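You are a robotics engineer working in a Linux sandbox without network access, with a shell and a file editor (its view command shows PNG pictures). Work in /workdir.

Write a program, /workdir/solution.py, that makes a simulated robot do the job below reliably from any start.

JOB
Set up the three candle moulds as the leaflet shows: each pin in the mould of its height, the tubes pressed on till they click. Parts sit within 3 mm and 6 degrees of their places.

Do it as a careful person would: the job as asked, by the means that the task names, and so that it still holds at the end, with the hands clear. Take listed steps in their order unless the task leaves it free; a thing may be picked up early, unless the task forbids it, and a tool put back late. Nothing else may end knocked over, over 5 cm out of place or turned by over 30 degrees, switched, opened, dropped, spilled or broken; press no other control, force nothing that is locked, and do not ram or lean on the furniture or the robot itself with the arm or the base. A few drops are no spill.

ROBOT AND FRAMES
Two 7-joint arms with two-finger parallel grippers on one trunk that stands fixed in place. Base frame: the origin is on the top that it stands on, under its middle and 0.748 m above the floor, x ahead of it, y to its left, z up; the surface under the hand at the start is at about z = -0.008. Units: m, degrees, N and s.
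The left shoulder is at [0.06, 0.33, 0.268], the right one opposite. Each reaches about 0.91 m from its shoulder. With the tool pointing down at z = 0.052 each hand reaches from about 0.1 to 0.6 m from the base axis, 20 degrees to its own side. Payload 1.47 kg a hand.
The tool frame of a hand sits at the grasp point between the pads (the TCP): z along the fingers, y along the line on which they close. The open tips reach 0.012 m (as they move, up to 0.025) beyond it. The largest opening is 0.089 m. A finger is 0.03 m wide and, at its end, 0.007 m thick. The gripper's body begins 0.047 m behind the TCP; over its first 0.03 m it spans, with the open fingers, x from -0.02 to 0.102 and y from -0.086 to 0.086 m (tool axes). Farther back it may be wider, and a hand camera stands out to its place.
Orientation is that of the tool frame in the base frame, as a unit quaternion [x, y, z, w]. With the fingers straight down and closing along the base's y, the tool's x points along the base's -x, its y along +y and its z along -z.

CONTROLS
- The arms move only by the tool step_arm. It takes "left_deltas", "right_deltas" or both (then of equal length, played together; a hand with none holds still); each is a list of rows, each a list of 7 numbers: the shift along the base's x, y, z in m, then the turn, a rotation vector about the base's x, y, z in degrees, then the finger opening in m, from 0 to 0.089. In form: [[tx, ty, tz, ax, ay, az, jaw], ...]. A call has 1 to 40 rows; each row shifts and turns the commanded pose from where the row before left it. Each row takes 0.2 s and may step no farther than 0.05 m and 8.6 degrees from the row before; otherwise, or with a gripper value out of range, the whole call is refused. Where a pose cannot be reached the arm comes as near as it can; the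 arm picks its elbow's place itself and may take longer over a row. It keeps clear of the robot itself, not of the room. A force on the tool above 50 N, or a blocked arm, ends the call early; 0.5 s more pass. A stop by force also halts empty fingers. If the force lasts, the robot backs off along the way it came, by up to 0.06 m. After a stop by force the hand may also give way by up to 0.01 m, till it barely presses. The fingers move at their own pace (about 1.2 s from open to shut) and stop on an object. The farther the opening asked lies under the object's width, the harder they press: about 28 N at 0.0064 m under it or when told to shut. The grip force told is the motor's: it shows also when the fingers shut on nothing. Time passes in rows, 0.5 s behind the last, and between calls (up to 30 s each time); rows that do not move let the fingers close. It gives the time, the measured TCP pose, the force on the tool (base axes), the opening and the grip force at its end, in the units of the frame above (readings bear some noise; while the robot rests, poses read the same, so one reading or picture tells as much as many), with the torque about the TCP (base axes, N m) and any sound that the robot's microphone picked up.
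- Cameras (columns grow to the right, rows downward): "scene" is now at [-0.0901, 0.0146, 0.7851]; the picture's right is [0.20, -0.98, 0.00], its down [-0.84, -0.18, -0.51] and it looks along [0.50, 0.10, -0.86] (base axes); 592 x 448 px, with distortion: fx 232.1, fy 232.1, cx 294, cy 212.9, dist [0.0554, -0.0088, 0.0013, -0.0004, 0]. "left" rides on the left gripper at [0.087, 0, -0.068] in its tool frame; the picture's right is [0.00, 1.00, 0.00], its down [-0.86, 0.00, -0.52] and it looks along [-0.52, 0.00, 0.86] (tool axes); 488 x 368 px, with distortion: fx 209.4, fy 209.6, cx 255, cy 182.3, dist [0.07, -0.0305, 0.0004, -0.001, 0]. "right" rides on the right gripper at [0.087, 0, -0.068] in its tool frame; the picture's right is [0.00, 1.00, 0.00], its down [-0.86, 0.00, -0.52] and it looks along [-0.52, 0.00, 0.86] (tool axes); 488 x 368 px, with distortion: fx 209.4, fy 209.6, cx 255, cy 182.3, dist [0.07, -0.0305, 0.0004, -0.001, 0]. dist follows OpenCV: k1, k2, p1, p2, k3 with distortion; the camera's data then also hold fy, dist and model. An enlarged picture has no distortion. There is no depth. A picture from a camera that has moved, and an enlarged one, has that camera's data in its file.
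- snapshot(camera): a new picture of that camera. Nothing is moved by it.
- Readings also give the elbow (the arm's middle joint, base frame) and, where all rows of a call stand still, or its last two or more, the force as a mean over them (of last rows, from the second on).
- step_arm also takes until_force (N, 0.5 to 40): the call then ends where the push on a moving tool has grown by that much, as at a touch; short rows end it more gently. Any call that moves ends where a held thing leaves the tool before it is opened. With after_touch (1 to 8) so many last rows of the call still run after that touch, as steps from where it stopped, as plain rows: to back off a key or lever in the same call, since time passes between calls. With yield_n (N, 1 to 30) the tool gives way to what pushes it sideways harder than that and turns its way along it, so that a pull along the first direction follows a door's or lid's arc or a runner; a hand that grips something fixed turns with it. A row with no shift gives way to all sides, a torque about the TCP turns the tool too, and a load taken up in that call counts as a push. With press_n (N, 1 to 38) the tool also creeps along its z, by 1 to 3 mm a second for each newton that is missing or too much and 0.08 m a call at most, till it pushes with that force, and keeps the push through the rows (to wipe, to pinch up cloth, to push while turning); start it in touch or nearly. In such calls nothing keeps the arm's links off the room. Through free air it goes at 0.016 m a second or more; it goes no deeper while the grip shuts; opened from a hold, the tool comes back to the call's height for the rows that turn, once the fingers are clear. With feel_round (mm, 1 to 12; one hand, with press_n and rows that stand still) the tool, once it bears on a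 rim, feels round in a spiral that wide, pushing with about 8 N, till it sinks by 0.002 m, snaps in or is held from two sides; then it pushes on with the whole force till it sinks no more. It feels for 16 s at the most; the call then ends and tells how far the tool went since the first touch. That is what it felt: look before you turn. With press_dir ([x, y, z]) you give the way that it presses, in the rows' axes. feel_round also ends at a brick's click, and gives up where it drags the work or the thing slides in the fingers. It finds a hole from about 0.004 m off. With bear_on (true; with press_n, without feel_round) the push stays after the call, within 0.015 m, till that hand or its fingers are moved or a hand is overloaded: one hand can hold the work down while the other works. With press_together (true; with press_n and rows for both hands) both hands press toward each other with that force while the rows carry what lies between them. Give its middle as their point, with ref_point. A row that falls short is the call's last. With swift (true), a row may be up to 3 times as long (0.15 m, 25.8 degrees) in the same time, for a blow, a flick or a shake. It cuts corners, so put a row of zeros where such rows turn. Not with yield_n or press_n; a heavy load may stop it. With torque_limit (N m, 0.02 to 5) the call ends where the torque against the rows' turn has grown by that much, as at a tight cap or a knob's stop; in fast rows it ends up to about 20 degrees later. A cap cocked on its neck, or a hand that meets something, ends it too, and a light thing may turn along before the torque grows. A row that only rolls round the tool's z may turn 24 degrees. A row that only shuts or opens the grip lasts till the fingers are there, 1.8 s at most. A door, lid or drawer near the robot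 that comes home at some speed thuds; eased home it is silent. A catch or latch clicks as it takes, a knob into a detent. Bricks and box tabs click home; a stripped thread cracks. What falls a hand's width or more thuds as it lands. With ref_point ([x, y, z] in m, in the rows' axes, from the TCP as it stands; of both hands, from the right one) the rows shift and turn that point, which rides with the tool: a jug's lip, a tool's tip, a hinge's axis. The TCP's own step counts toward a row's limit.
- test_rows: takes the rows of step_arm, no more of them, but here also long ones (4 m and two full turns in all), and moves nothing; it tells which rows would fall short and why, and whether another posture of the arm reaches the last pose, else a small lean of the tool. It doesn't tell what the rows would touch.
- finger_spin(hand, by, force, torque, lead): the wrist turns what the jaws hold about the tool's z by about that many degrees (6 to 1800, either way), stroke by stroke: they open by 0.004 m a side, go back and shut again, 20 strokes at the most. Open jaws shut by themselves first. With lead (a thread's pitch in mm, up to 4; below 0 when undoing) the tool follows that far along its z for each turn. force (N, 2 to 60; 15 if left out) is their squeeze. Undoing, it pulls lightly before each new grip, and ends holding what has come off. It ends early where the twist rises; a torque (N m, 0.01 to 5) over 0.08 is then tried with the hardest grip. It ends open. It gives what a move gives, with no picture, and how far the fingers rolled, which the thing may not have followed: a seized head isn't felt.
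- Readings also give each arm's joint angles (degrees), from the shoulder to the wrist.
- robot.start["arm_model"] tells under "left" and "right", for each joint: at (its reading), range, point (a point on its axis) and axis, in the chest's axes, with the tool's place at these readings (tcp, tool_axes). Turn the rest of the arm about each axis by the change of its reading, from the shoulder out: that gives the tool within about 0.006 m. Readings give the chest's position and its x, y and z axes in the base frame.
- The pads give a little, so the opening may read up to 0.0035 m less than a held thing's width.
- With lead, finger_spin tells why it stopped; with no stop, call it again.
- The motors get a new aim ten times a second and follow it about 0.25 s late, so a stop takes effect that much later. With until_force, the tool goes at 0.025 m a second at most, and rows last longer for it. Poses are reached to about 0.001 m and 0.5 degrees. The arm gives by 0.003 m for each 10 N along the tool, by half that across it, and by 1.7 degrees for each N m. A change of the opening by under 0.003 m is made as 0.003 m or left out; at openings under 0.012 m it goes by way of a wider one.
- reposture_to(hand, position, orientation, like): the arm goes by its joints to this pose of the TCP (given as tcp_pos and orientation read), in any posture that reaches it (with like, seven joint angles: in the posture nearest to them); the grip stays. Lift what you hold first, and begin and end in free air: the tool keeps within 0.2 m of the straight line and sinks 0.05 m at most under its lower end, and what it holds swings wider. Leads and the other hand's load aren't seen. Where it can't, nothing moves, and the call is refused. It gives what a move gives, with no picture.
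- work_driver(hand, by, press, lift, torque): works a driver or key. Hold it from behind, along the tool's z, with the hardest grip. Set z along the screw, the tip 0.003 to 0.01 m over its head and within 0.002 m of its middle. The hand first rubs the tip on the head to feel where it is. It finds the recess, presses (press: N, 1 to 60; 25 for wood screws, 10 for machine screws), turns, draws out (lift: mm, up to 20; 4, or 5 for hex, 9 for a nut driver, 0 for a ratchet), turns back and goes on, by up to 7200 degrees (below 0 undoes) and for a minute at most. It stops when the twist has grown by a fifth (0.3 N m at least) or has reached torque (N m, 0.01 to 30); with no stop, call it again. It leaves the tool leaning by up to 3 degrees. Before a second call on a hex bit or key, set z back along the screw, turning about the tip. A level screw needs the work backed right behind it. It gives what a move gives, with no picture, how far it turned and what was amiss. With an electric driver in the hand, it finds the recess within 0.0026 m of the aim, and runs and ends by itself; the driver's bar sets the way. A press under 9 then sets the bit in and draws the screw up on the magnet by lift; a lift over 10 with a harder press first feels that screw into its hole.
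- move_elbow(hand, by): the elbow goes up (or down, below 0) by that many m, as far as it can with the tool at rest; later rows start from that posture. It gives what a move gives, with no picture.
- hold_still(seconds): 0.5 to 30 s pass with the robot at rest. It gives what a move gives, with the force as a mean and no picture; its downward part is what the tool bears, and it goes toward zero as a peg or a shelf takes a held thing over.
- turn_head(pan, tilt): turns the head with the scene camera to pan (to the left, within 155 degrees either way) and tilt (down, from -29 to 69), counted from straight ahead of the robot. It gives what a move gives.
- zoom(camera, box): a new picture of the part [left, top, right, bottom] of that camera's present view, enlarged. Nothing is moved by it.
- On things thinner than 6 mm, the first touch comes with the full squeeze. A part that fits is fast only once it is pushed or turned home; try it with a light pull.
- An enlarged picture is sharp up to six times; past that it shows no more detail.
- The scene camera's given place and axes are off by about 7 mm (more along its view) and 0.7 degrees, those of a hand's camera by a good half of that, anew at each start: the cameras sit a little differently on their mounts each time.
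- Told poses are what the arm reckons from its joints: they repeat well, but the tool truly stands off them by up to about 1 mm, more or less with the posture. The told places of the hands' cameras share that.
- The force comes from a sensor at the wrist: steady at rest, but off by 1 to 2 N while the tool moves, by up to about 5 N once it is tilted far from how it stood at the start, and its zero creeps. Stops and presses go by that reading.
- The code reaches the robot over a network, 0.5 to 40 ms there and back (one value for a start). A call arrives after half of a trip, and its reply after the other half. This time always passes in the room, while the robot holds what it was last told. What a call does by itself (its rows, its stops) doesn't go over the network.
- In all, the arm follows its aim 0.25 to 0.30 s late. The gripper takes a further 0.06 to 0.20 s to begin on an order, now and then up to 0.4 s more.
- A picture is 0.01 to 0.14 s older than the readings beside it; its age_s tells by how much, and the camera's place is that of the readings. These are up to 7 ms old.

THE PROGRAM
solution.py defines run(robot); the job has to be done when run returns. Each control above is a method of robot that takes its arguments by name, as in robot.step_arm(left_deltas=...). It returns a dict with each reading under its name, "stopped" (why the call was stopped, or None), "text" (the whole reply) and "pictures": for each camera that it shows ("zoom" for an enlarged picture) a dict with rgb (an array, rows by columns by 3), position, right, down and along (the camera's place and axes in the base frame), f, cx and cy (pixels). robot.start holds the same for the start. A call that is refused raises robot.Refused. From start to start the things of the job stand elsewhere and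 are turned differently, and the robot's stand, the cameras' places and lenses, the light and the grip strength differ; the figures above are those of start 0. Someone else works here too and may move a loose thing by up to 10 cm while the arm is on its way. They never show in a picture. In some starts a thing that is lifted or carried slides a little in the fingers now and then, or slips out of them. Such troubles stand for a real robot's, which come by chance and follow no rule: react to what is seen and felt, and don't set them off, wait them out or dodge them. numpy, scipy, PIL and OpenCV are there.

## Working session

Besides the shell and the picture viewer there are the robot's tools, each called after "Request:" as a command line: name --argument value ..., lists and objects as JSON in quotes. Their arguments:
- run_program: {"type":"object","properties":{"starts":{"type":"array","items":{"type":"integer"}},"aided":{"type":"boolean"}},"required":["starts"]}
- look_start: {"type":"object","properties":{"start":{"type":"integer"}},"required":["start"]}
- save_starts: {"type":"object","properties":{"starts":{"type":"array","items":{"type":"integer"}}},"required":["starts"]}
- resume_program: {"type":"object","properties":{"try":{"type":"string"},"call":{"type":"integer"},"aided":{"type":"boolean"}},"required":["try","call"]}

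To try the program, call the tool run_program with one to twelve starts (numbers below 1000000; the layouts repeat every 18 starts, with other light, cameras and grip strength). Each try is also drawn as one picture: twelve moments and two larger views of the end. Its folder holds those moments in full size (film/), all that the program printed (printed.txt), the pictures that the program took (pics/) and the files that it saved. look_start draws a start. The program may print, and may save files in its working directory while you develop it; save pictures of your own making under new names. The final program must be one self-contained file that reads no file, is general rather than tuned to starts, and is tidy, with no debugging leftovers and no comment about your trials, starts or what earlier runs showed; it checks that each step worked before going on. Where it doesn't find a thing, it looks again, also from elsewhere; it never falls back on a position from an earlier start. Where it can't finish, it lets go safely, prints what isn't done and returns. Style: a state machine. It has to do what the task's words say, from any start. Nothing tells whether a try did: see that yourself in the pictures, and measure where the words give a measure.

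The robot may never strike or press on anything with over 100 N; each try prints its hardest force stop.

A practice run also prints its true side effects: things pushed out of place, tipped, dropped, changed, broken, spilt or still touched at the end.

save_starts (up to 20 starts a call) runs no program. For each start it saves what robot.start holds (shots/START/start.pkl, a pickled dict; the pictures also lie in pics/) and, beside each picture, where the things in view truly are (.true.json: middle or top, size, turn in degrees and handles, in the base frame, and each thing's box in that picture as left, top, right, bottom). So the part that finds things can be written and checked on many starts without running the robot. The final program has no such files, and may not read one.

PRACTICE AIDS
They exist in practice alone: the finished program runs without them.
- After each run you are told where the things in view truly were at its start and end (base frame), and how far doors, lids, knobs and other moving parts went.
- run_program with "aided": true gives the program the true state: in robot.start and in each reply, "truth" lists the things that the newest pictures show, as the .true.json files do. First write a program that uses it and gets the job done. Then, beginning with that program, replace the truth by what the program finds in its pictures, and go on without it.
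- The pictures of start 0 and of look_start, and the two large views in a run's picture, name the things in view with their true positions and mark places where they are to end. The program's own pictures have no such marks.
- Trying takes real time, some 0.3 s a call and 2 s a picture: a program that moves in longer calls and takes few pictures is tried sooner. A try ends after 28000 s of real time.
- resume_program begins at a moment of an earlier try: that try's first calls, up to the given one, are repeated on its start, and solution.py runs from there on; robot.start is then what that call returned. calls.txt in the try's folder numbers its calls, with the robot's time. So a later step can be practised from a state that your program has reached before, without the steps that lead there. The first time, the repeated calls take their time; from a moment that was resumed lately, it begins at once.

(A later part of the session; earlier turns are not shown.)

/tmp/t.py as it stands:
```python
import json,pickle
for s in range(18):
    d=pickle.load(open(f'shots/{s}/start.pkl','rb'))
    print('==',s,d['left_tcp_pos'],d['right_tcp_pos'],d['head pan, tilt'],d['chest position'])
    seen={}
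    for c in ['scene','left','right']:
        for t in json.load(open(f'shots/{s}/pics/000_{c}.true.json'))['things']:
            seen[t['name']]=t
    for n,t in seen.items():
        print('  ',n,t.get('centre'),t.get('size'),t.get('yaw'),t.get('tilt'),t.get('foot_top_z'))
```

View /tmp/m0.png

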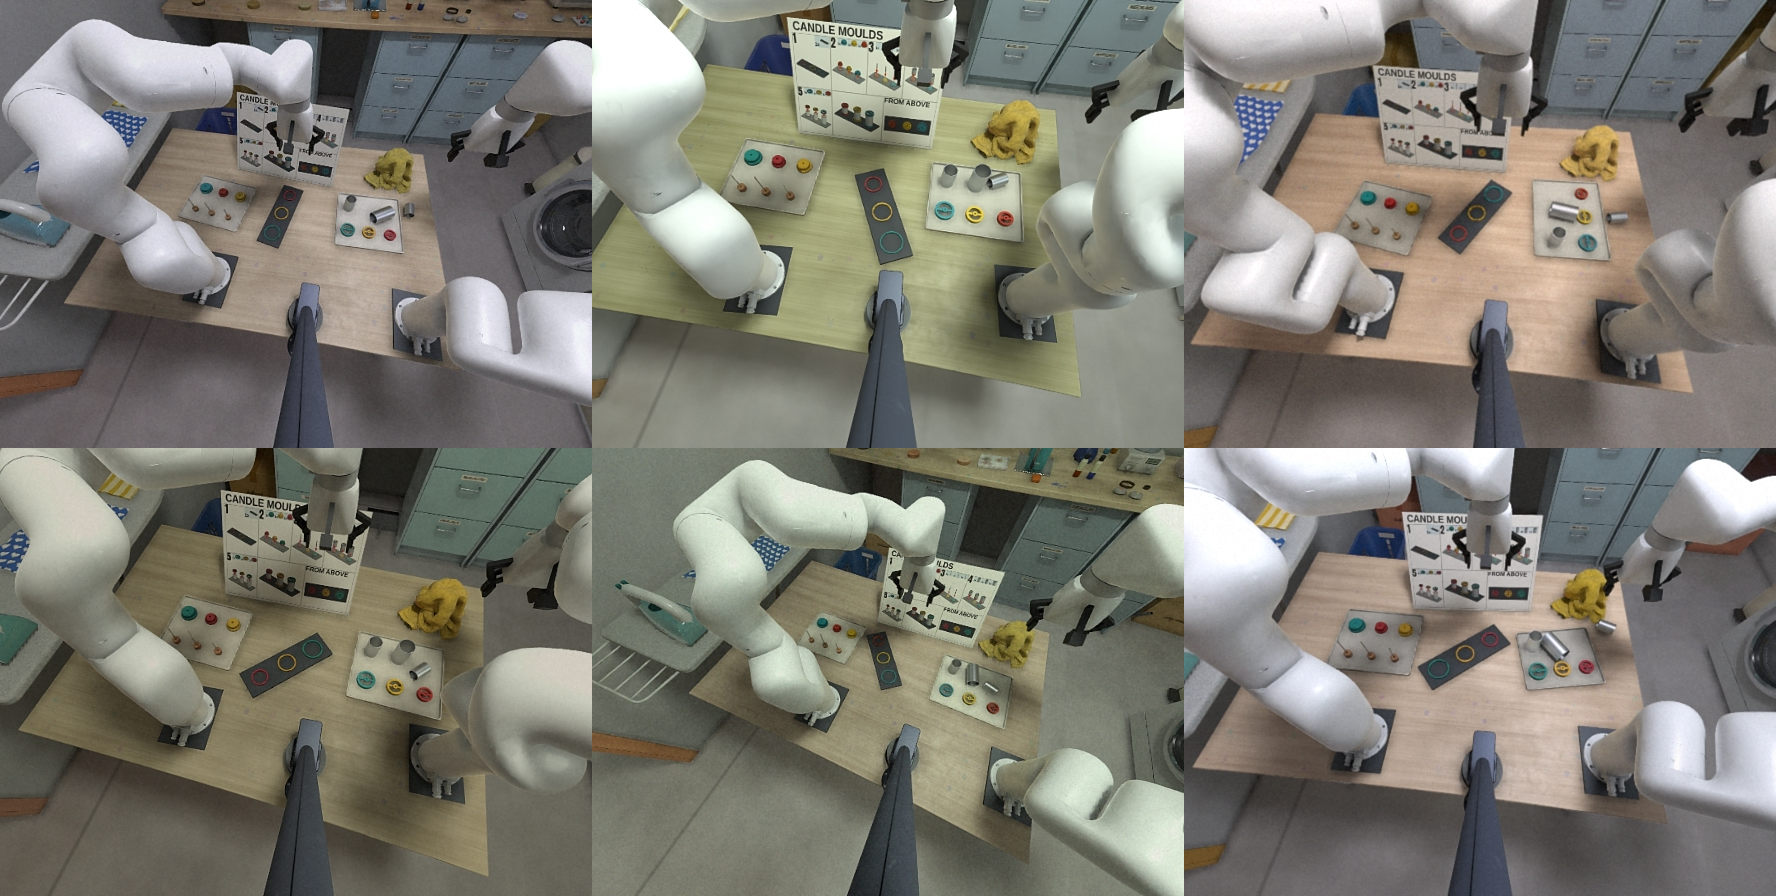

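View /tmp/m1.png

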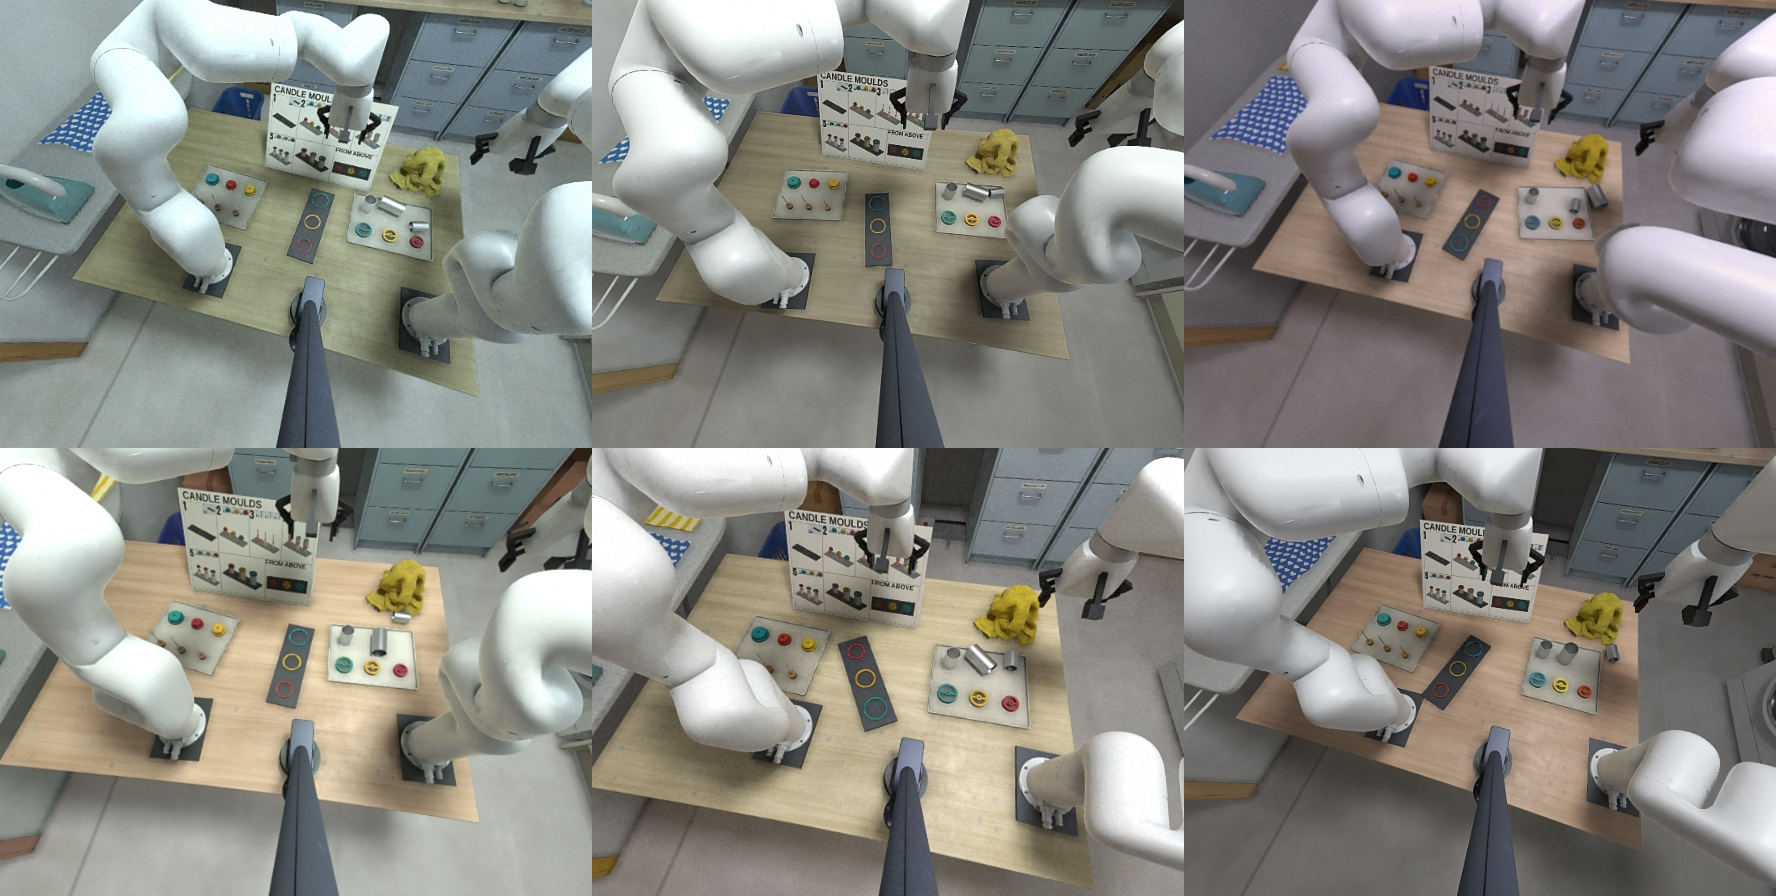

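View /tmp/m2.png

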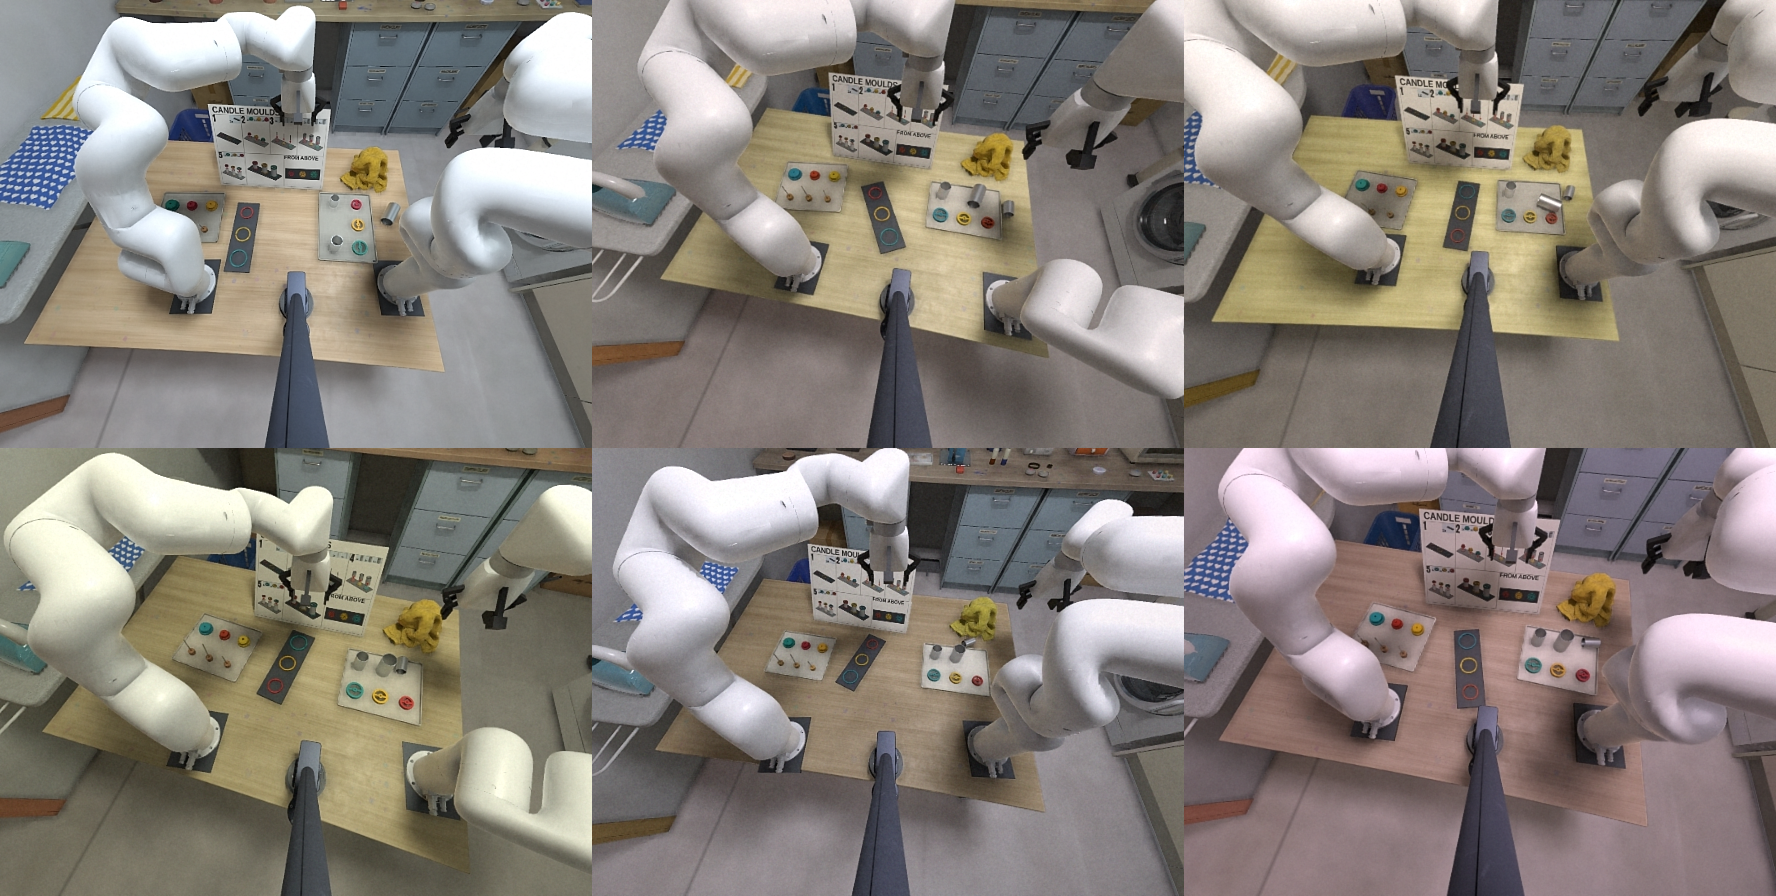

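```bash
cd /workdir; python3 /tmp/t.py | tail -n +151 | grep -E "==|plate|tube|leaflet|tray"
cat > solution.py <<'E'
import numpy as np
from PIL import Image
def run(robot):
    r=robot.step_arm(left_deltas=[[0,0.04,0.005,0,0,0,0.089]]*8)
    print(r['text']); print(r.keys()); print(r['pictures'].keys())
    r=robot.snapshot(camera='scene'); print(r['text'])
    for i,b in enumerate([[225,85,365,195],[235,90,295,140],[275,95,355,150],[230,135,300,185],[275,140,345,190],[170,165,260,235],[245,180,325,250],[325,185,420,260]]):
        r=robot.zoom(camera='scene',box=b)
        p=r['pictures']['zoom']
        print(r['text'],{a:(b if a!='rgb' else b.shape) for a,b in p.items()})
E
```

```text
   large mould tube [0.358, -0.221, 0.022] [0.046, 0.046, 0.079] 0.0 90 [-0.001, 0.045]
   leaflet [0.608, 0.206, 0.128] [0.42, 0.193, 0.265] -95.0 0 [-0.005, 0.26]
   tube tray [0.321, -0.2, 0.001] [0.268, 0.205, 0.012] -91.0 0 [-0.005, 0.007]
== 10 [0.4444, 0.1288, 0.2596] [0.4113, -0.2786, 0.2497] [11.9, 62.1] [0.0, 0.0, 0.268]
   mould plate [0.243, 0.164, -0.001] [0.295, 0.095, 0.017] -149.0 0 [-0.01, 0.007]
   small mould tube [0.385, -0.244, 0.012] [0.036, 0.036, 0.053] 89.0 90 [-0.012, 0.037]
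   medium mould tube [0.345, -0.071, 0.029] [0.042, 0.042, 0.068] -88.0 0 [-0.006, 0.063]
   large mould tube [0.366, -0.156, 0.019] [0.048, 0.048, 0.084] -42.0 90 [-0.006, 0.043]
   leaflet [0.547, 0.258, 0.123] [0.42, 0.193, 0.265] -90.0 0 [-0.01, 0.256]
   tube tray [0.299, -0.16, -0.004] [0.274, 0.226, 0.011] -88.0 0 [-0.01, 0.002]
== 11 [0.3833, 0.0792, 0.3297] [0.3663, -0.2826, 0.334] [14.7, 62.0] [0.0, -0.0001, 0.2681]
   mould plate [0.254, 0.184, 0.006] [0.286, 0.092, 0.016] -19.0 0 [-0.002, 0.014]
   small mould tube [0.446, -0.32, 0.015] [0.035, 0.035, 0.051] -67.0 90 [-0.002, 0.033]
   medium mould tube [0.388, -0.088, 0.035] [0.041, 0.041, 0.066] -91.0 0 [0.002, 0.069]
   large mould tube [0.386, -0.165, 0.043] [0.047, 0.047, 0.082] -91.0 0 [0.002, 0.084]
   leaflet [0.594, 0.194, 0.131] [0.42, 0.193, 0.265] -86.0 0 [-0.002, 0.263]
   tube tray [0.334, -0.163, 0.004] [0.242, 0.238, 0.011] -91.0 0 [-0.002, 0.009]
== 12 [0.5396, -0.003, 0.2537] [0.4128, -0.4901, 0.2795] [1.3, 62.3] [-0.0, 0.0002, 0.2679]
   mould plate [0.232, 0.196, 0.004] [0.273, 0.088, 0.016] 177.0 0 [-0.004, 0.011]
   small mould tube [0.365, -0.145, 0.024] [0.033, 0.033, 0.049] -3.0 0 [0.0, 0.049]
   medium mould tube [0.188, -0.136, 0.032] [0.039, 0.039, 0.063] -3.0 0 [0.0, 0.063]
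   large mould tube [0.314, -0.353, 0.018] [0.045, 0.045, 0.078] -160.0 90 [-0.004, 0.041]
   leaflet [0.542, 0.099, 0.128] [0.42, 0.193, 0.265] -93.0 0 [-0.004, 0.261]
   tube tray [0.274, -0.185, 0.001] [0.282, 0.204, 0.011] -3.0 0 [-0.004, 0.007]
== 13 [0.4618, 0.0268, 0.304] [0.3547, -0.2973, 0.3297] [10.5, 63.1] [0.0001, 0.0002, 0.2679]
   mould plate [0.285, 0.103, 0.002] [0.288, 0.093, 0.016] -153.0 0 [-0.006, 0.01]
   small mould tube [0.388, -0.352, 0.011] [0.035, 0.035, 0.051] 93.0 90 [-0.006, 0.029]
   medium mould tube [0.411, -0.111, 0.032] [0.041, 0.041, 0.067] -90.0 0 [-0.002, 0.065]
   large mould tube [0.416, -0.235, 0.022] [0.047, 0.047, 0.082] -14.0 90 [-0.002, 0.045]
   leaflet [0.625, 0.153, 0.126] [0.42, 0.193, 0.265] -90.0 0 [-0.006, 0.259]
   tube tray [0.365, -0.195, 0.0] [0.268, 0.206, 0.012] -90.0 0 [-0.006, 0.006]
== 14 [0.4616, 0.0349, 0.277] [0.4534, -0.4664, 0.3029] [3.9, 66.8] [-0.0001, -0.0001, 0.2682]
   mould plate [0.238, 0.073, 0.0] [0.274, 0.088, 0.016] -6.0 0 [-0.008, 0.007]
   small mould tube [0.348, -0.324, 0.008] [0.033, 0.033, 0.049] -108.0 90 [-0.008, 0.025]
   medium mould tube [0.334, -0.097, 0.028] [0.039, 0.039, 0.063] -90.0 0 [-0.004, 0.059]
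   large mould tube [0.296, -0.243, 0.018] [0.045, 0.045, 0.078] 158.0 90 [-0.012, 0.048]
   leaflet [0.543, 0.105, 0.124] [0.42, 0.193, 0.265] -91.0 0 [-0.008, 0.257]
   tube tray [0.287, -0.175, -0.003] [0.248, 0.215, 0.011] -90.0 0 [-0.008, 0.003]
== 15 [0.4589, 0.0605, 0.2165] [0.4117, -0.3396, 0.2599] [9.4, 60.4] [0.0001, 0.0001, 0.268]
   mould plate [0.34, 0.112, 0.006] [0.282, 0.09, 0.016] -16.0 0 [-0.002, 0.014]
   small mould tube [0.387, -0.268, 0.019] [0.034, 0.034, 0.05] -5.0 90 [0.002, 0.036]
   medium mould tube [0.372, -0.13, 0.035] [0.04, 0.04, 0.065] -96.0 0 [0.002, 0.067]
   large mould tube [0.363, -0.209, 0.042] [0.046, 0.046, 0.08] -96.0 0 [0.002, 0.082]
   leaflet [0.609, 0.058, 0.131] [0.42, 0.193, 0.265] -95.0 0 [-0.002, 0.263]
   tube tray [0.315, -0.204, 0.003] [0.254, 0.221, 0.011] -96.0 0 [-0.002, 0.009]
   plug tray [0.379, 0.371, 0.008] [0.251, 0.221, 0.02] -102.0 0 [-0.002, 0.018]
== 16 [0.4627, 0.0021, 0.3274] [0.4559, -0.4731, 0.2414] [1.7, 59.4] [0.0, 0.0001, 0.268]
   mould plate [0.373, 0.104, 0.004] [0.259, 0.083, 0.015] 153.0 0 [-0.004, 0.011]
   small mould tube [0.468, -0.335, 0.012] [0.031, 0.031, 0.046] -27.0 90 [-0.004, 0.028]
   medium mould tube [0.4, -0.19, 0.03] [0.037, 0.037, 0.06] -97.0 0 [0.0, 0.061]
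   large mould tube [0.39, -0.271, 0.037] [0.043, 0.043, 0.074] -97.0 0 [0.0, 0.074]
   leaflet [0.642, 0.114, 0.129] [0.42, 0.193, 0.265] -99.0 0 [-0.004, 0.261]
   tube tray [0.346, -0.265, 0.002] [0.258, 0.206, 0.012] -97.0 0 [-0.004, 0.008]
== 17 [0.4625, -0.0173, 0.2537] [0.4213, -0.4014, 0.2862] [6.2, 66.0] [0.0001, 0.0001, 0.2681]
   mould plate [0.227, 0.076, -0.002] [0.28, 0.09, 0.016] 10.0 0 [-0.01, 0.006]
   small mould tube [0.352, -0.324, 0.011] [0.034, 0.034, 0.05] -175.0 90 [-0.013, 0.035]
   medium mould tube [0.344, -0.147, 0.027] [0.04, 0.04, 0.065] -96.0 0 [-0.006, 0.059]
   large mould tube [0.335, -0.226, 0.034] [0.046, 0.046, 0.08] -96.0 0 [-0.006, 0.074]
   leaflet [0.558, 0.055, 0.123] [0.42, 0.193, 0.265] -91.0 0 [-0.01, 0.256]
   tube tray [0.289, -0.221, -0.004] [0.253, 0.211, 0.011] -96.0 0 [-0.01, 0.002]
```

Request:
run_program --starts '[0]'

```text
start 0: the program ran to its end; ended at 3 s after 10 calls; force stops 0; side effects: none; picture: runs/002_start0/film.png
truly, at the start (base frame, m): mould plate middle [0.34, 0.156, -0.001], turned 171.0 degrees; small mould plug middle [0.39, 0.412, 0.006], turned -95.0 degrees; small centring cap middle [0.331, -0.256, 0.003], turned -86.0 degrees; medium mould plug middle [0.383, 0.337, 0.006], turned -95.0 degrees; medium centring cap middle [0.326, -0.18, 0.003], turned -86.0 degrees; large mould plug middle [0.396, 0.488, 0.006], turned -95.0 degrees; large centring cap middle [0.322, -0.103, 0.003], turned -86.0 degrees; small mould tube middle [0.451, -0.326, 0.008], turned -123.0 degrees; medium mould tube middle [0.422, -0.097, 0.027], turned -86.0 degrees; large mould tube middle [0.404, -0.222, 0.018], turned -45.0 degrees; leaflet middle [0.613, 0.183, 0.124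], turned -92.0 degrees; yellow t-shirt middle [0.629, -0.258, 0.025], its own corners (two of the hem, then the upper outer ends) [[0.534, -0.295, -0.005], [0.626, -0.294, -0.007], [0.701, -0.327, -0.005], [0.59, -0.165, -0.007]], the middle of its top edge [0.721, -0.213, 0.002], 23% lying open; tube tray middle [0.377, -0.177, -0.003], turned -86.0 degrees; plug tray middle [0.346, 0.416, 0.001], turned -95.0 degrees
truly, at the end (base frame, m): mould plate middle [0.34, 0.156, -0.001], turned 171.0 degrees; small mould plug middle [0.39, 0.412, 0.006], turned -95.0 degrees; small centring cap middle [0.331, -0.256, 0.003], turned -86.0 degrees; medium mould plug middle [0.383, 0.337, 0.006], turned -95.0 degrees; medium centring cap middle [0.326, -0.18, 0.003], turned -86.0 degrees; large mould plug middle [0.396, 0.488, 0.006], turned -95.0 degrees; large centring cap middle [0.322, -0.103, 0.003], turned -86.0 degrees; small mould tube middle [0.451, -0.326, 0.008], turned -123.0 degrees; medium mould tube middle [0.422, -0.097, 0.027], turned -86.0 degrees; large mould tube middle [0.404, -0.222, 0.018], turned -45.0 degrees; yellow t-shirt middle [0.629, -0.258, 0.025], its own corners (two of the hem, then the upper outer ends) [[0.534, -0.295, -0.005], [0.626, -0.294, -0.007], [0.701, -0.327, -0.005], [0.59, -0.165, -0.007]], the middle of its top edge [0.721, -0.213, 0.002], 23% lying open; plug tray middle [0.346, 0.416, 0.001], turned -95.0 degrees; tube tray middle [0.377, -0.177, -0.003], turned -86.0 degrees; leaflet middle [0.613, 0.183, 0.124], turned -92.0 degrees
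 'head pan, tilt', 'pictures'])
dict_keys([])
taken
4.16 times; it has an f, cx and cy of its own {'position': array([-0.0901,  0.0146,  0.7851]), 'right': array([ 0.2047, -0.9788,  0.    ]), 'down': array([-0.8432, -0.1764, -0.5079]), 'along': array([ 0.4972,  0.104 , -0.8614]), 'f': 964.8, 'cx': 291.7, 'cy': 524.3, 'age_s': 0.05, 'rgb': (450, 592, 3)}
9.18 times; it has an f, cx and cy of its own {'position': array([-0.0901,  0.0146,  0.7851]), 'right': array([ 0.2048, -0.9788,  0.    ]), 'down': array([-0.8432, -0.1764, -0.5079]), 'along': array([ 0.4972,  0.104 , -0.8614]), 'f': 2130.9, 'cx': 559.6, 'cy': 1114.5, 'age_s': 0.024, 'rgb': (450, 592, 3)}
7.45 times; it has an f, cx and cy of its own {'position': array([-0.0901,  0.0146,  0.7851]), 'right': array([ 0.2048, -0.9788,  0.    ]), 'down': array([-0.8432, -0.1764, -0.5079]), 'along': array([ 0.4972,  0.104 , -0.8614]), 'f': 1728.0, 'cx': 140.8, 'cy': 891.5, 'age_s': 0.031, 'rgb': (450, 592, 3)}
8.50 times; it has an f, cx and cy of its own {'position': array([-0.0901,  0.0146,  0.7851]), 'right': array([ 0.2047, -0.9788,  0.    ]), 'down': array([-0.8432, -0.1764, -0.5079]), 'along': array([ 0.4972,  0.104 , -0.8614]), 'f': 1971.7, 'cx': 541.2, 'cy': 672.3, 'age_s': 0.048, 'rgb': (450, 592, 3)}
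8.48 times; it has an f, cx and cy of its own {'position': array([-0.0901,  0.0146,  0.7851]), 'right': array([ 0.2047, -0.9788,  0.    ]), 'down': array([-0.8432, -0.1764, -0.5079]), 'along': array([ 0.4972,  0.104 , -0.8614]), 'f': 1967.2, 'cx': 161.0, 'cy': 629.7, 'age_s': 0.021, 'rgb': (450, 592, 3)}
6.45 times; it has an f, cx and cy of its own {'position': array([-0.0901,  0.0146,  0.7851]), 'right': array([ 0.2047, -0.9788,  0.    ]), 'down': array([-0.8432, -0.1763, -0.5079]), 'along': array([ 0.4972,  0.104 , -0.8614]), 'f': 1496.7, 'cx': 799.1, 'cy': 308.0, 'age_s': 0.028, 'rgb': (450, 592, 3)}
6.44 times; it has an f, cx and cy of its own {'position': array([-0.0901,  0.0146,  0.7851]), 'right': array([ 0.2047, -0.9788,  0.    ]), 'down': array([-0.8432, -0.1763, -0.5079]), 'along': array([ 0.4972,  0.104 , -0.8614]), 'f': 1495.0, 'cx': 353.7, 'cy': 211.6, 'age_s': 0.035, 'rgb': (450, 592, 3)}
6.02 times; it has an f, cx and cy of its own {'position': array([-0.0901,  0.0146,  0.7851]), 'right': array([ 0.2047, -0.9788,  0.    ]), 'down': array([-0.8432, -0.1763, -0.5079]), 'along': array([ 0.4972,  0.104 , -0.8614]), 'f': 1398.4, 'cx': -171.0, 'cy': 167.9, 'age_s': 0.042, 'rgb': (450, 592, 3)}
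```

```bash
cd /workdir; ls -R runs/002_start0 | head -50; cat runs/002_start0/printed.txt | head -40; cat runs/002_start0/calls.txt
cat > mont.py <<'E'
import sys
from PIL import Image, ImageDraw
def mont(files,out,cols=3,scale=1.0):
    ims=[Image.open(f).convert('RGB') for f in files]
    w=max(i.width for i in ims);h=max(i.height for i in ims)
    rows=(len(ims)+cols-1)//cols
    W=Image.new('RGB',(w*cols,h*rows))
    for k,i in enumerate(ims):
        ImageDraw.Draw(i).text((3,3),files[k].split('/')[-1],fill=(255,0,255))
        W.paste(i,(w*(k%cols),h*(k//cols)))
    if scale!=1: W=W.resize((int(W.width*scale),int(W.height*scale)),Image.LANCZOS)
    W.save(out)
if __name__=='__main__':
    mont(sys.argv[3:],'/tmp/m.png',int(sys.argv[1]),float(sys.argv[2]))
E
python3 mont.py 3 1 runs/002_start0/pics/*zoom*.png
```

```text
runs/002_start0:
calls.txt
film
film.png
pics
printed.txt
solution.py

runs/002_start0/film:
00_0s.png
01_0s.png
02_0s.png
03_2s.png
04_2s.png
05_2s.png
06_2s.png
07_2s.png
08_2s.png
09_3s.png
10_3s.png
11_3s.png

runs/002_start0/pics:
000_left.json
000_left.png
000_right.json
000_right.png
000_scene.json
000_scene.png
002_scene.json
002_scene.png
003_zoom.json
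003_zoom.png
004_zoom.json
004_zoom.png
005_zoom.json
005_zoom.png
006_zoom.json
006_zoom.png
007_zoom.json
007_zoom.png
008_zoom.json
008_zoom.png
009_zoom.json
009_zoom.png
010_zoom.json
010_zoom.png
time_s: 2.2
left_tcp_pos: [0.4465, 0.4422, 0.2934]
left_orientation: [0.001, 1.0, -0.002, 0.0]
left_wrist_force: [0.4, -0.1, -0.1]
left_moment: [0.01, 0.07, 0.01]
left_grip_width: 0.0888
left_gripper_force: 0.1
left_joint angles: [50.6, -29.1, -54.6, 120.3, -23.7, 78.5, -175.4]
left_elbow: [0.02, 0.4469, 0.539]
right_tcp_pos: [0.484, -0.3856, 0.268]
right_orientation: [0.0, 1.0, -0.001, 0.0]
right_wrist_force: [0.0, 0.0, -0.1]
right_moment: [0.01, 0.0, 0.0]
right_grip_width: 0.0888
right_gripper_force: 0.0
right_joint angles: [82.6, -45.2, -68.3, 117.4, -41.5, 84.8, -153.3]
right_elbow: [0.0828, -0.5289, 0.4881]
left joints allow a turn about the tool's z of: [30.0, -360.0]
chest position: [-0.0, 0.0, 0.2681]
chest axes: [[1.0, 0.0, 0.0], [0.0, 1.0, 0.0], [0.0, 0.0, 1.0]]
head pan, tilt: [11.8, 59.5]
dict_keys(['stopped', 'text', 'time_s', 'left_tcp_pos', 'left_orientation', 'left_wrist_force', 'left_moment', 'left_grip_width', 'left_gripper_force', 'left_joint angles', 'left_elbow', 'right_tcp_pos', 'right_orientation', 'right_wrist_force', 'right_moment', 'right_grip_width', 'right_gripper_force', 'right_joint angles', 'right_elbow', "left joints allow a turn about the tool's z of", 'chest position', 'chest axes', 'head pan, tilt', 'pictures'])
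dict_keys([])
taken
4.16 times; it has an f, cx and cy of its own {'position': array([-0.0901,  0.0146,  0.7851]), 'right': array([ 0.2047, -0.9788,  0.    ]), 'down': array([-0.8432, -0.1764, -0.5079]), 'along': array([ 0.4972,  0.104 , -0.8614]), 'f': 964.8, 'cx': 291.7, 'cy': 524.3, 'age_s': 0.05, 'rgb': (450, 592, 3)}
9.18 times; it has an f, cx and cy of its own {'position': array([-0.0901,  0.0146,  0.7851]), 'right': array([ 0.2048, -0.9788,  0.    ]), 'down': array([-0.8432, -0.1764, -0.5079]), 'along': array([ 0.4972,  0.104 , -0.8614]), 'f': 2130.9, 'cx': 559.6, 'cy': 1114.5, 'age_s': 0.024, 'rgb': (450, 592, 3)}
7.45 times; it has an f, cx and cy of its own {'position': array([-0.0901,  0.0146,  0.7851]), 'right': array([ 0.2048, -0.9788,  0.    ]), 'down': array([-0.8432, -0.1764, -0.5079]), 'along': array([ 0.4972,  0.104 , -0.8614]), 'f': 1728.0, 'cx': 140.8, 'cy': 891.5, 'age_s': 0.031, 'rgb': (450, 592, 3)}
8.50 times; it has an f, cx and cy of its own {'position': array([-0.0901,  0.0146,  0.7851]), 'right': array([ 0.2047, -0.9788,  0.    ]), 'down': array([-0.8432, -0.1764, -0.5079]), 'along': array([ 0.4972,  0.104 , -0.8614]), 'f': 1971.7, 'cx': 541.2, 'cy': 672.3, 'age_s': 0.048, 'rgb': (450, 592, 3)}
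8.48 times; it has an f, cx and cy of its own {'position': array([-0.0901,  0.0146,  0.7851]), 'right': array([ 0.2047, -0.9788,  0.    ]), 'down': array([-0.8432, -0.1764, -0.5079]), 'along': array([ 0.4972,  0.104 , -0.8614]), 'f': 1967.2, 'cx': 161.0, 'cy': 629.7, 'age_s': 0.021, 'rgb': (450, 592, 3)}
6.45 times; it has an f, cx and cy of its own {'position': array([-0.0901,  0.0146,  0.7851]), 'right': array([ 0.2047, -0.9788,  0.    ]), 'down': array([-0.8432, -0.1763, -0.5079]), 'along': array([ 0.4972,  0.104 , -0.8614]), 'f': 1496.7, 'cx': 799.1, 'cy': 308.0, 'age_s': 0.028, 'rgb': (450, 592, 3)}
6.44 times; it has an f, cx and cy of its own {'position': array([-0.0901,  0.0146,  0.7851]), 'right': array([ 0.2047, -0.9788,  0.    ]), 'down': array([-0.8432, -0.1763, -0.5079]), 'along': array([ 0.4972,  0.104 , -0.8614]), 'f': 1495.0, 'cx': 353.7, 'cy': 211.6, 'age_s': 0.035, 'rgb': (450, 592, 3)}
6.02 times; it has an f, cx and cy of its own {'position': array([-0.0901,  0.0146,  0.7851]), 'right': array([ 0.2047, -0.9788,  0.    ]), 'down': array([-0.8432, -0.1763, -0.5079]), 'along': array([ 0.4972,  0.104 , -0.8614]), 'f': 1398.4, 'cx': -171.0, 'cy': 167.9, 'age_s': 0.042, 'rgb': (450, 592, 3)}
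1 2.2 s step_arm
2 2.2 s snapshot
3 2.3 s zoom
4 2.3 s zoom
5 2.4 s zoom
6 2.4 s zoom
7 2.4 s zoom
8 2.5 s zoom
9 2.5 s zoom
10 2.6 s zoom
```

View /tmp/m.png

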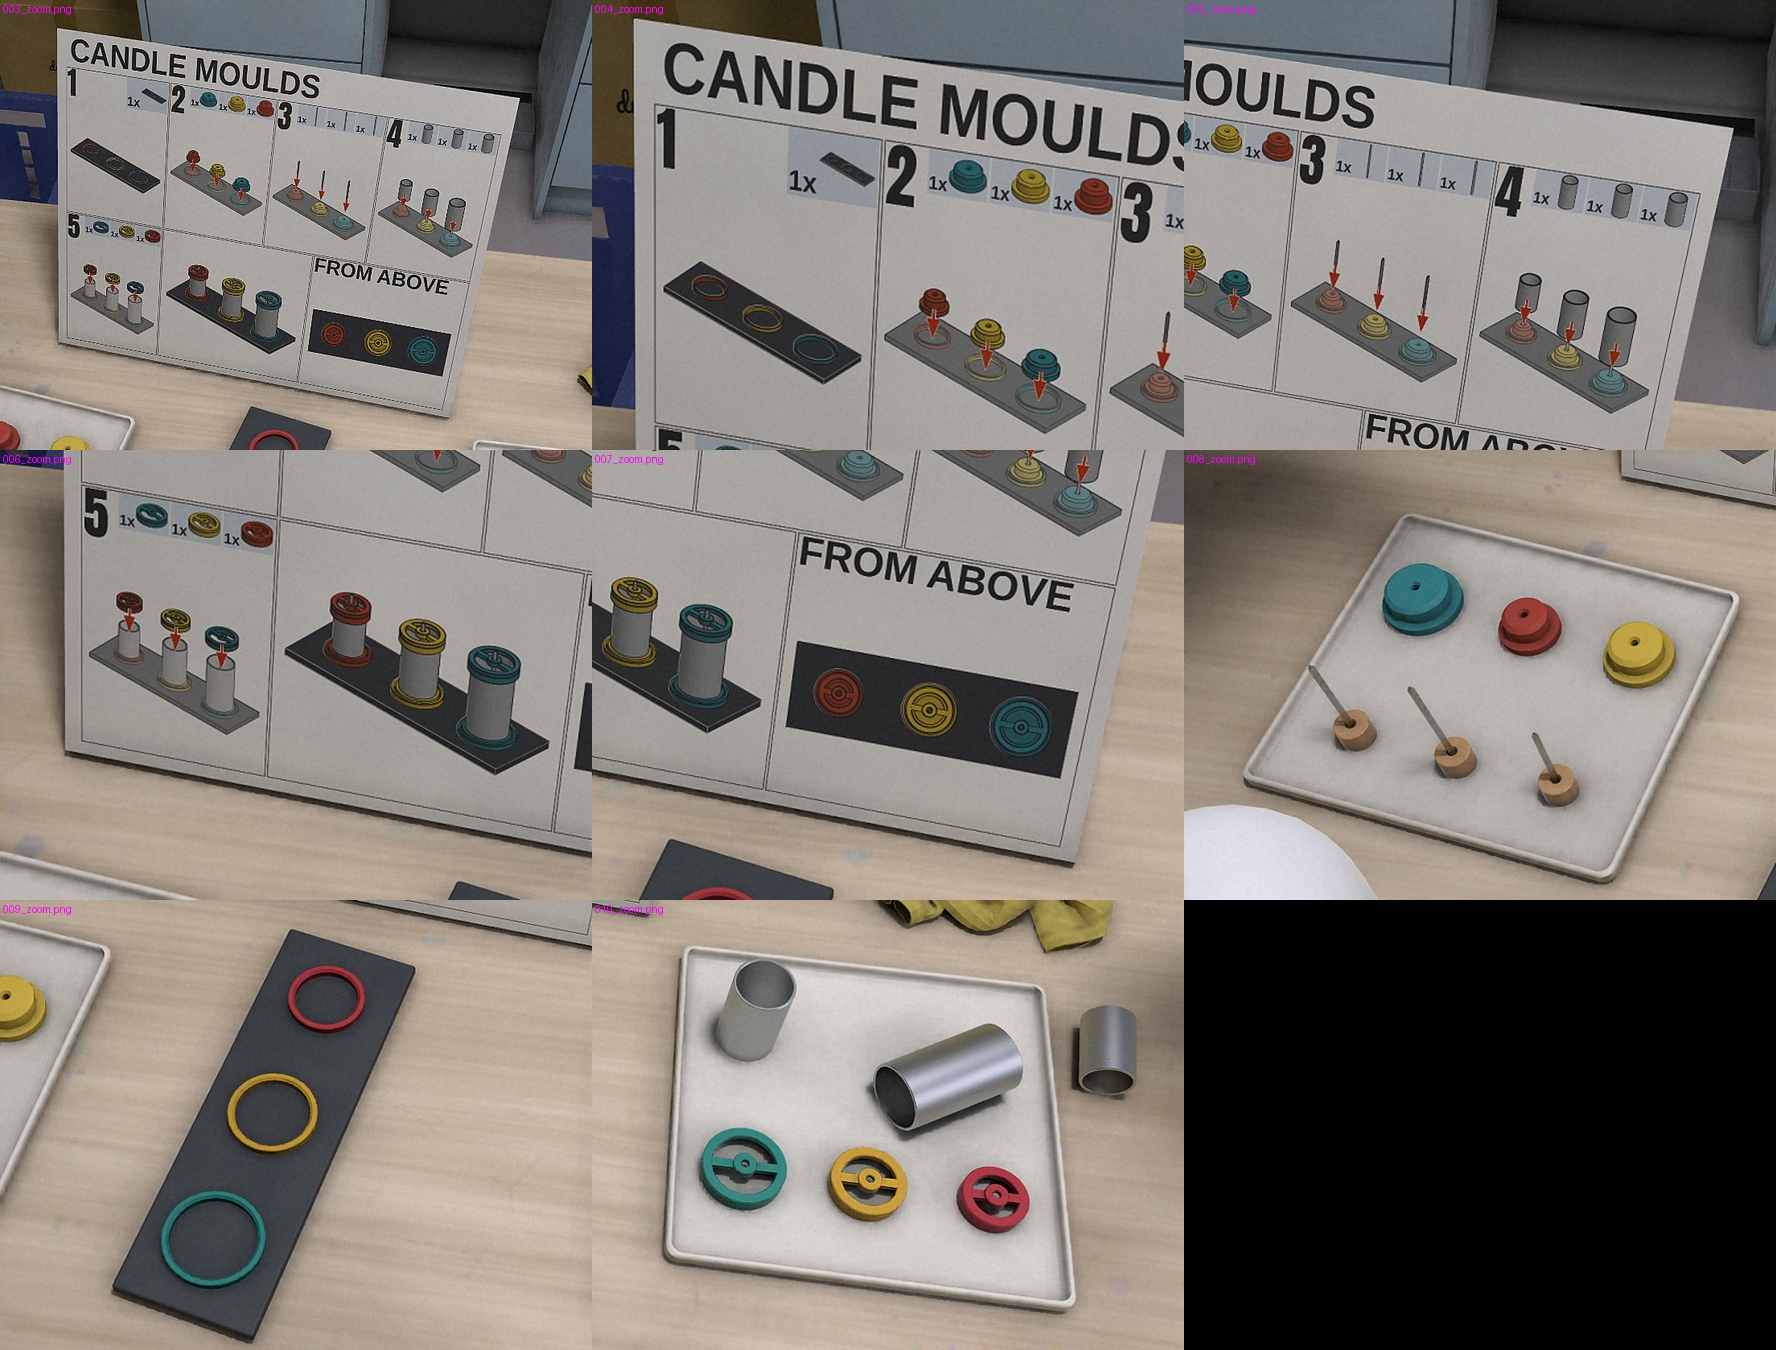

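```bash
cd /workdir; mkdir -p dev; cat > dev/xlib.py <<'E'
import numpy as np, cv2, pickle
from scipy.spatial.transform import Rotation as Rot
def down(yaw,tilt=0):
    """yaw: heading of the tool x (camera side); tilt>0 raises the camera side"""
    a=np.radians(yaw); x=np.array([np.cos(a),np.sin(a),0]); z=np.array([0,0,-1.]); y=np.cross(z,x)
    return np.c_[x,y,z]@Rot.from_euler('y',tilt,degrees=True).as_matrix()
class Hand:
    def __init__(s,robot,name):
        s.robot=robot; s.n=name; s.r=robot.start; s.jaw=min(0.089,s.r[name+'_grip_width']); s.sync()
    def sync(s):
        s.p=np.array(s.r[s.n+'_tcp_pos']); s.R=Rot.from_quat(s.r[s.n+'_orientation']).as_matrix()
    def rows(s,p,R,jaw,step=0.04):
        d=np.array(p)-s.p; rv=Rot.from_matrix(R@s.R.T).as_rotvec(degrees=True)
        n=int(max(1,np.ceil(np.linalg.norm(d)/step),np.ceil(np.linalg.norm(rv)/8)))
        return [[*map(float,d/n),*map(float,rv/n),float(jaw)]]*n
    def go(s,p=None,R=None,jaw=None,step=0.04,extra=0,**kw):
        if p is None:p=s.p
        if R is None:R=s.R
        if jaw is not None:s.jaw=jaw
        return s.step(s.rows(p,R,s.jaw,step)+[[0,0,0,0,0,0,s.jaw]]*extra,want=p,**kw)
    def step(s,rows,want=None,**kw):
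        s.r=s.robot.step_arm(**{s.n+'_deltas':rows},**kw); s.sync(); r=s.r
        known=('tcp_pos','orientation','wrist_force','moment','grip_width','gripper_force','joint angles','elbow','chest','head pan','pictures','text','truth','time_s','stopped')
        print(r['time_s'],s.n,'want',None if want is None else np.round(want,4),'at',s.p,r[s.n+'_orientation'],'F',r[s.n+'_wrist_force'],'M',r[s.n+'_moment'],'w',r[s.n+'_grip_width'],r[s.n+'_gripper_force'],r[s.n+'_joint angles'],r['stopped'],{k:v for k,v in r.items() if not any(q in k for q in known)})
        return r
    def grip(s,jaw):
        s.jaw=jaw; return s.step([[0,0,0,0,0,0,jaw]])
    def zoom(s,P,size):
        pic=s.robot.start['pictures'].get(s.n) or dict(f=209.4,fy=209.6,cx=255,cy=182.3,dist=np.array([0.07,-0.03,0,0,0]))
        c=s.p+s.R@[0.087,0,-0.068]; Rc=s.R@np.array([[0,1,0],[-0.8564,0,-0.5165],[-0.5165,0,0.8564]]).T
        q=(np.array(P)-c)@Rc
        K=np.array([[pic['f'],0,pic['cx']],[0,pic['fy'],pic['cy']],[0,0,1]])
        u=cv2.projectPoints(q[None],np.zeros(3),np.zeros(3),K,pic['dist'])[0].ravel()
        h=max(size/q[2]*pic['f'],61)/2; w=h*488/368
        b=[max(0,u[0]-w),max(0,u[1]-h),min(487,u[0]+w),min(367,u[1]+h)]
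        r=s.robot.zoom(camera=s.n,box=[float(x) for x in b]); return r
def truth(r):
    t=r['truth']
    if isinstance(t,dict): t=t['things']
    return {x['name']:x for x in t}
E
cat > dev/e1.py <<'E'
def run(robot):
    print(robot.start['truth'])
    L=Hand(robot,'left');R=Hand(robot,'right')
    L.go([0.38,0.35,0.2],down(-90))
    P=np.array([0.383,0.337,0.006])
    L.go(P+[0,0,0.12]); robot.snapshot(camera='left'); 
    L.go(P+[0,0,0.04]); robot.snapshot(camera='left'); r=L.zoom(P,0.05);print(r.get('truth'))
    L.go(P+[0,-0.05,0.04],down(-90,45)); L.zoom(P,0.05)
    L.go([0.28,0.28,0.06],down(-90,45));r=robot.snapshot(camera='left');print(r.get('truth')); L.zoom([0.28,0.35,0.03],0.1)
    L.go([0.28,0.28,0.2],down(-90))
    L.go(P+[0,0.087,0.07]);L.zoom(P,0.05)
    L.go([0.28,0.35+0.087,0.15]);L.zoom([0.28,0.35,0.02],0.05)
    P=np.array([0.34,0.156,0.005])
    L.go(P+[0,0,0.15])
    L.go(P+[0,0,0.04]);L.zoom(P,0.06)
    L.go(P+[0,0.087,0.04]);L.zoom(P,0.065)
    L.go([0.3,0.2,0.25])
    P=np.array([0.326, -0.18, 0.003])
    R.go([0.35,-0.2,0.2],down(-150))
    R.go(P+[0,0,0.06]);robot.snapshot(camera='right');R.zoom(P,0.055)
    P=np.array([0.422, -0.097, 0.027])
    R.go(P+[0,0,0.1]);R.zoom(P,0.1)
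    R.zoom([0.404, -0.222, 0.018],0.1)
E
cat dev/xlib.py dev/e1.py > solution.py
```

```text
(no output)
```

Request:
run_program --starts '[0]' --aided true

```text
start 0: the program ran to its end; ended at 26 s after 29 calls; force stops 0; side effects: none; picture: runs/003_start0/film.png
truly, at the start (base frame, m): mould plate middle [0.34, 0.156, -0.001], turned 171.0 degrees; small mould plug middle [0.39, 0.412, 0.006], turned -95.0 degrees; small centring cap middle [0.331, -0.256, 0.003], turned -86.0 degrees; medium mould plug middle [0.383, 0.337, 0.006], turned -95.0 degrees; medium centring cap middle [0.326, -0.18, 0.003], turned -86.0 degrees; large mould plug middle [0.396, 0.488, 0.006], turned -95.0 degrees; large centring cap middle [0.322, -0.103, 0.003], turned -86.0 degrees; small mould tube middle [0.451, -0.326, 0.008], turned -123.0 degrees; medium mould tube middle [0.422, -0.097, 0.027], turned -86.0 degrees; large mould tube middle [0.404, -0.222, 0.018], turned -45.0 degrees; leaflet middle [0.613, 0.183, 0.124], turned -92.0 degrees; yellow t-shirt middle [0.629, -0.258, 0.025], its own corners (two of the hem, then the upper outer ends) [[0.534, -0.295, -0.005], [0.626, -0.294, -0.007], [0.701, -0.327, -0.005], [0.59, -0.165, -0.007]], the middle of its top edge [0.721, -0.213, 0.002], 23% lying open; tube tray middle [0.377, -0.177, -0.003], turned -86.0 degrees; plug tray middle [0.346, 0.416, 0.001], turned -95.0 degrees
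truly, at the end (base frame, m): mould plate middle [0.34, 0.156, -0.001], turned 171.0 degrees; small mould plug middle [0.39, 0.412, 0.006], turned -95.0 degrees; small centring cap middle [0.331, -0.256, 0.003], turned -86.0 degrees; medium mould plug middle [0.383, 0.337, 0.006], turned -95.0 degrees; medium centring cap middle [0.326, -0.18, 0.003], turned -86.0 degrees; large mould plug middle [0.396, 0.488, 0.006], turned -95.0 degrees; large centring cap middle [0.322, -0.103, 0.003], turned -86.0 degrees; small mould tube middle [0.451, -0.326, 0.008], turned -123.0 degrees; medium mould tube middle [0.422, -0.097, 0.027], turned -86.0 degrees; large mould tube middle [0.404, -0.222, 0.018], turned -45.0 degrees; tube tray middle [0.377, -0.177, -0.003], turned -86.0 degrees; yellow t-shirt middle [0.629, -0.258, 0.025], its own corners (two of the hem, then the upper outer ends) [[0.534, -0.295, -0.005], [0.626, -0.294, -0.007], [0.701, -0.327, -0.005], [0.59, -0.165, -0.007]], the middle of its top edge [0.721, -0.213, 0.002], 23% lying open; plug tray middle [0.346, 0.416, 0.001], turned -95.0 degrees; leaflet middle [0.613, 0.183, 0.124], turned -92.0 degrees
2.4, 10.0, 161.3, 8.2, 71.3, -85.1] None {"left joints allow a turn about the tool's z of": [170.0, -200.0]}
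12.0 left want [0.383 0.424 0.076] at [0.3835 0.4249 0.0756] [0.708, -0.706, -0.004, 0.004] F [0.4, 0.0, 0.0] M [0.0, 0.07, 0.01] w 0.0888 0.0 [-10.7, -8.4, -5.8, 154.7, -1.8, 34.2, -104.8] None {"left joints allow a turn about the tool's z of": [70.0, -290.0]}
13.4 left want [0.28  0.437 0.15 ] at [0.2797 0.4358 0.1498] [0.708, -0.706, -0.003, 0.0] F [0.5, 0.5, 0.3] M [-0.07, 0.08, 0.0] w 0.0888 0.1 [-18.4, -43.1, -7.4, 165.8, -6.3, 57.4, -110.3] None {"left joints allow a turn about the tool's z of": [120.0, -350.0]}
16.4 left want [0.34  0.156 0.155] at [0.3403 0.1566 0.156 ] [0.708, -0.707, -0.004, 0.003] F [0.0, 0.1, -0.1] M [-0.01, 0.0, 0.01] w 0.0888 0.0 [5.0, -23.9, 26.2, 150.4, 13.2, 52.5, -68.9] None {"left joints allow a turn about the tool's z of": [120.0, -280.0]}
17.6 left want [0.34  0.156 0.045] at [0.3396 0.1561 0.0451] [0.708, -0.707, -0.005, 0.003] F [0.0, 0.4, 0.1] M [-0.06, 0.01, 0.01] w 0.0888 0.0 [2.0, -4.5, 30.8, 157.1, 5.3, 27.5, -62.0] None {"left joints allow a turn about the tool's z of": [110.0, -280.0]}
19.7 left want [0.34  0.243 0.045] at [0.3398 0.2422 0.0443] [0.708, -0.707, -0.004, 0.003] F [0.1, 0.0, 0.1] M [0.01, 0.02, 0.01] w 0.0888 0.1 [-1.8, -10.9, 21.3, 164.1, 8.8, 26.8, -78.7] None {"left joints allow a turn about the tool's z of": [100.0, -290.0]}
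21.5 left want [0.3  0.2  0.25] at [0.2997 0.2003 0.2502] [0.708, -0.706, -0.003, 0.001] F [0.0, 0.1, 0.0] M [-0.01, -0.02, 0.0] w 0.0888 0.0 [3.2, -43.7, 19.8, 147.5, 14.0, 75.3, -75.9] None {"left joints allow a turn about the tool's z of": [200.0, -220.0]}
23.3 right want [ 0.35 -0.2   0.2 ] at [ 0.3495 -0.1995  0.1998] [-0.259, 0.966, 0.0, 0.002] F [0.1, -0.2, -0.1] M [0.03, 0.01, -0.01] w 0.0888 0.1 [87.3, -50.8, -52.9, 145.7, -40.0, 74.9, -150.4] None {"right joints allow a turn about the tool's z of": [360.0, -50.0]}
24.7 right want [ 0.326 -0.18   0.063] at [ 0.3266 -0.1805  0.0637] [-0.258, 0.966, 0.001, 0.001] F [0.2, -0.1, -0.1] M [0.02, 0.01, 0.0] w 0.0888 0.1 [97.9, -37.9, -75.9, 157.7, -53.7, 47.6, -141.9] None {"right joints allow a turn about the tool's z of": [350.0, -40.0]}
26.1 right want [ 0.422 -0.097  0.127] at [ 0.4219 -0.0967  0.1264] [-0.258, 0.966, 0.001, 0.001] F [-0.1, 0.1, 0.3] M [-0.01, -0.03, -0.01] w 0.0888 0.1 [127.2, -32.3, -89.9, 131.5, -40.1, 55.8, -147.3] None {"right joints allow a turn about the tool's z of": [350.0, -40.0]}
```

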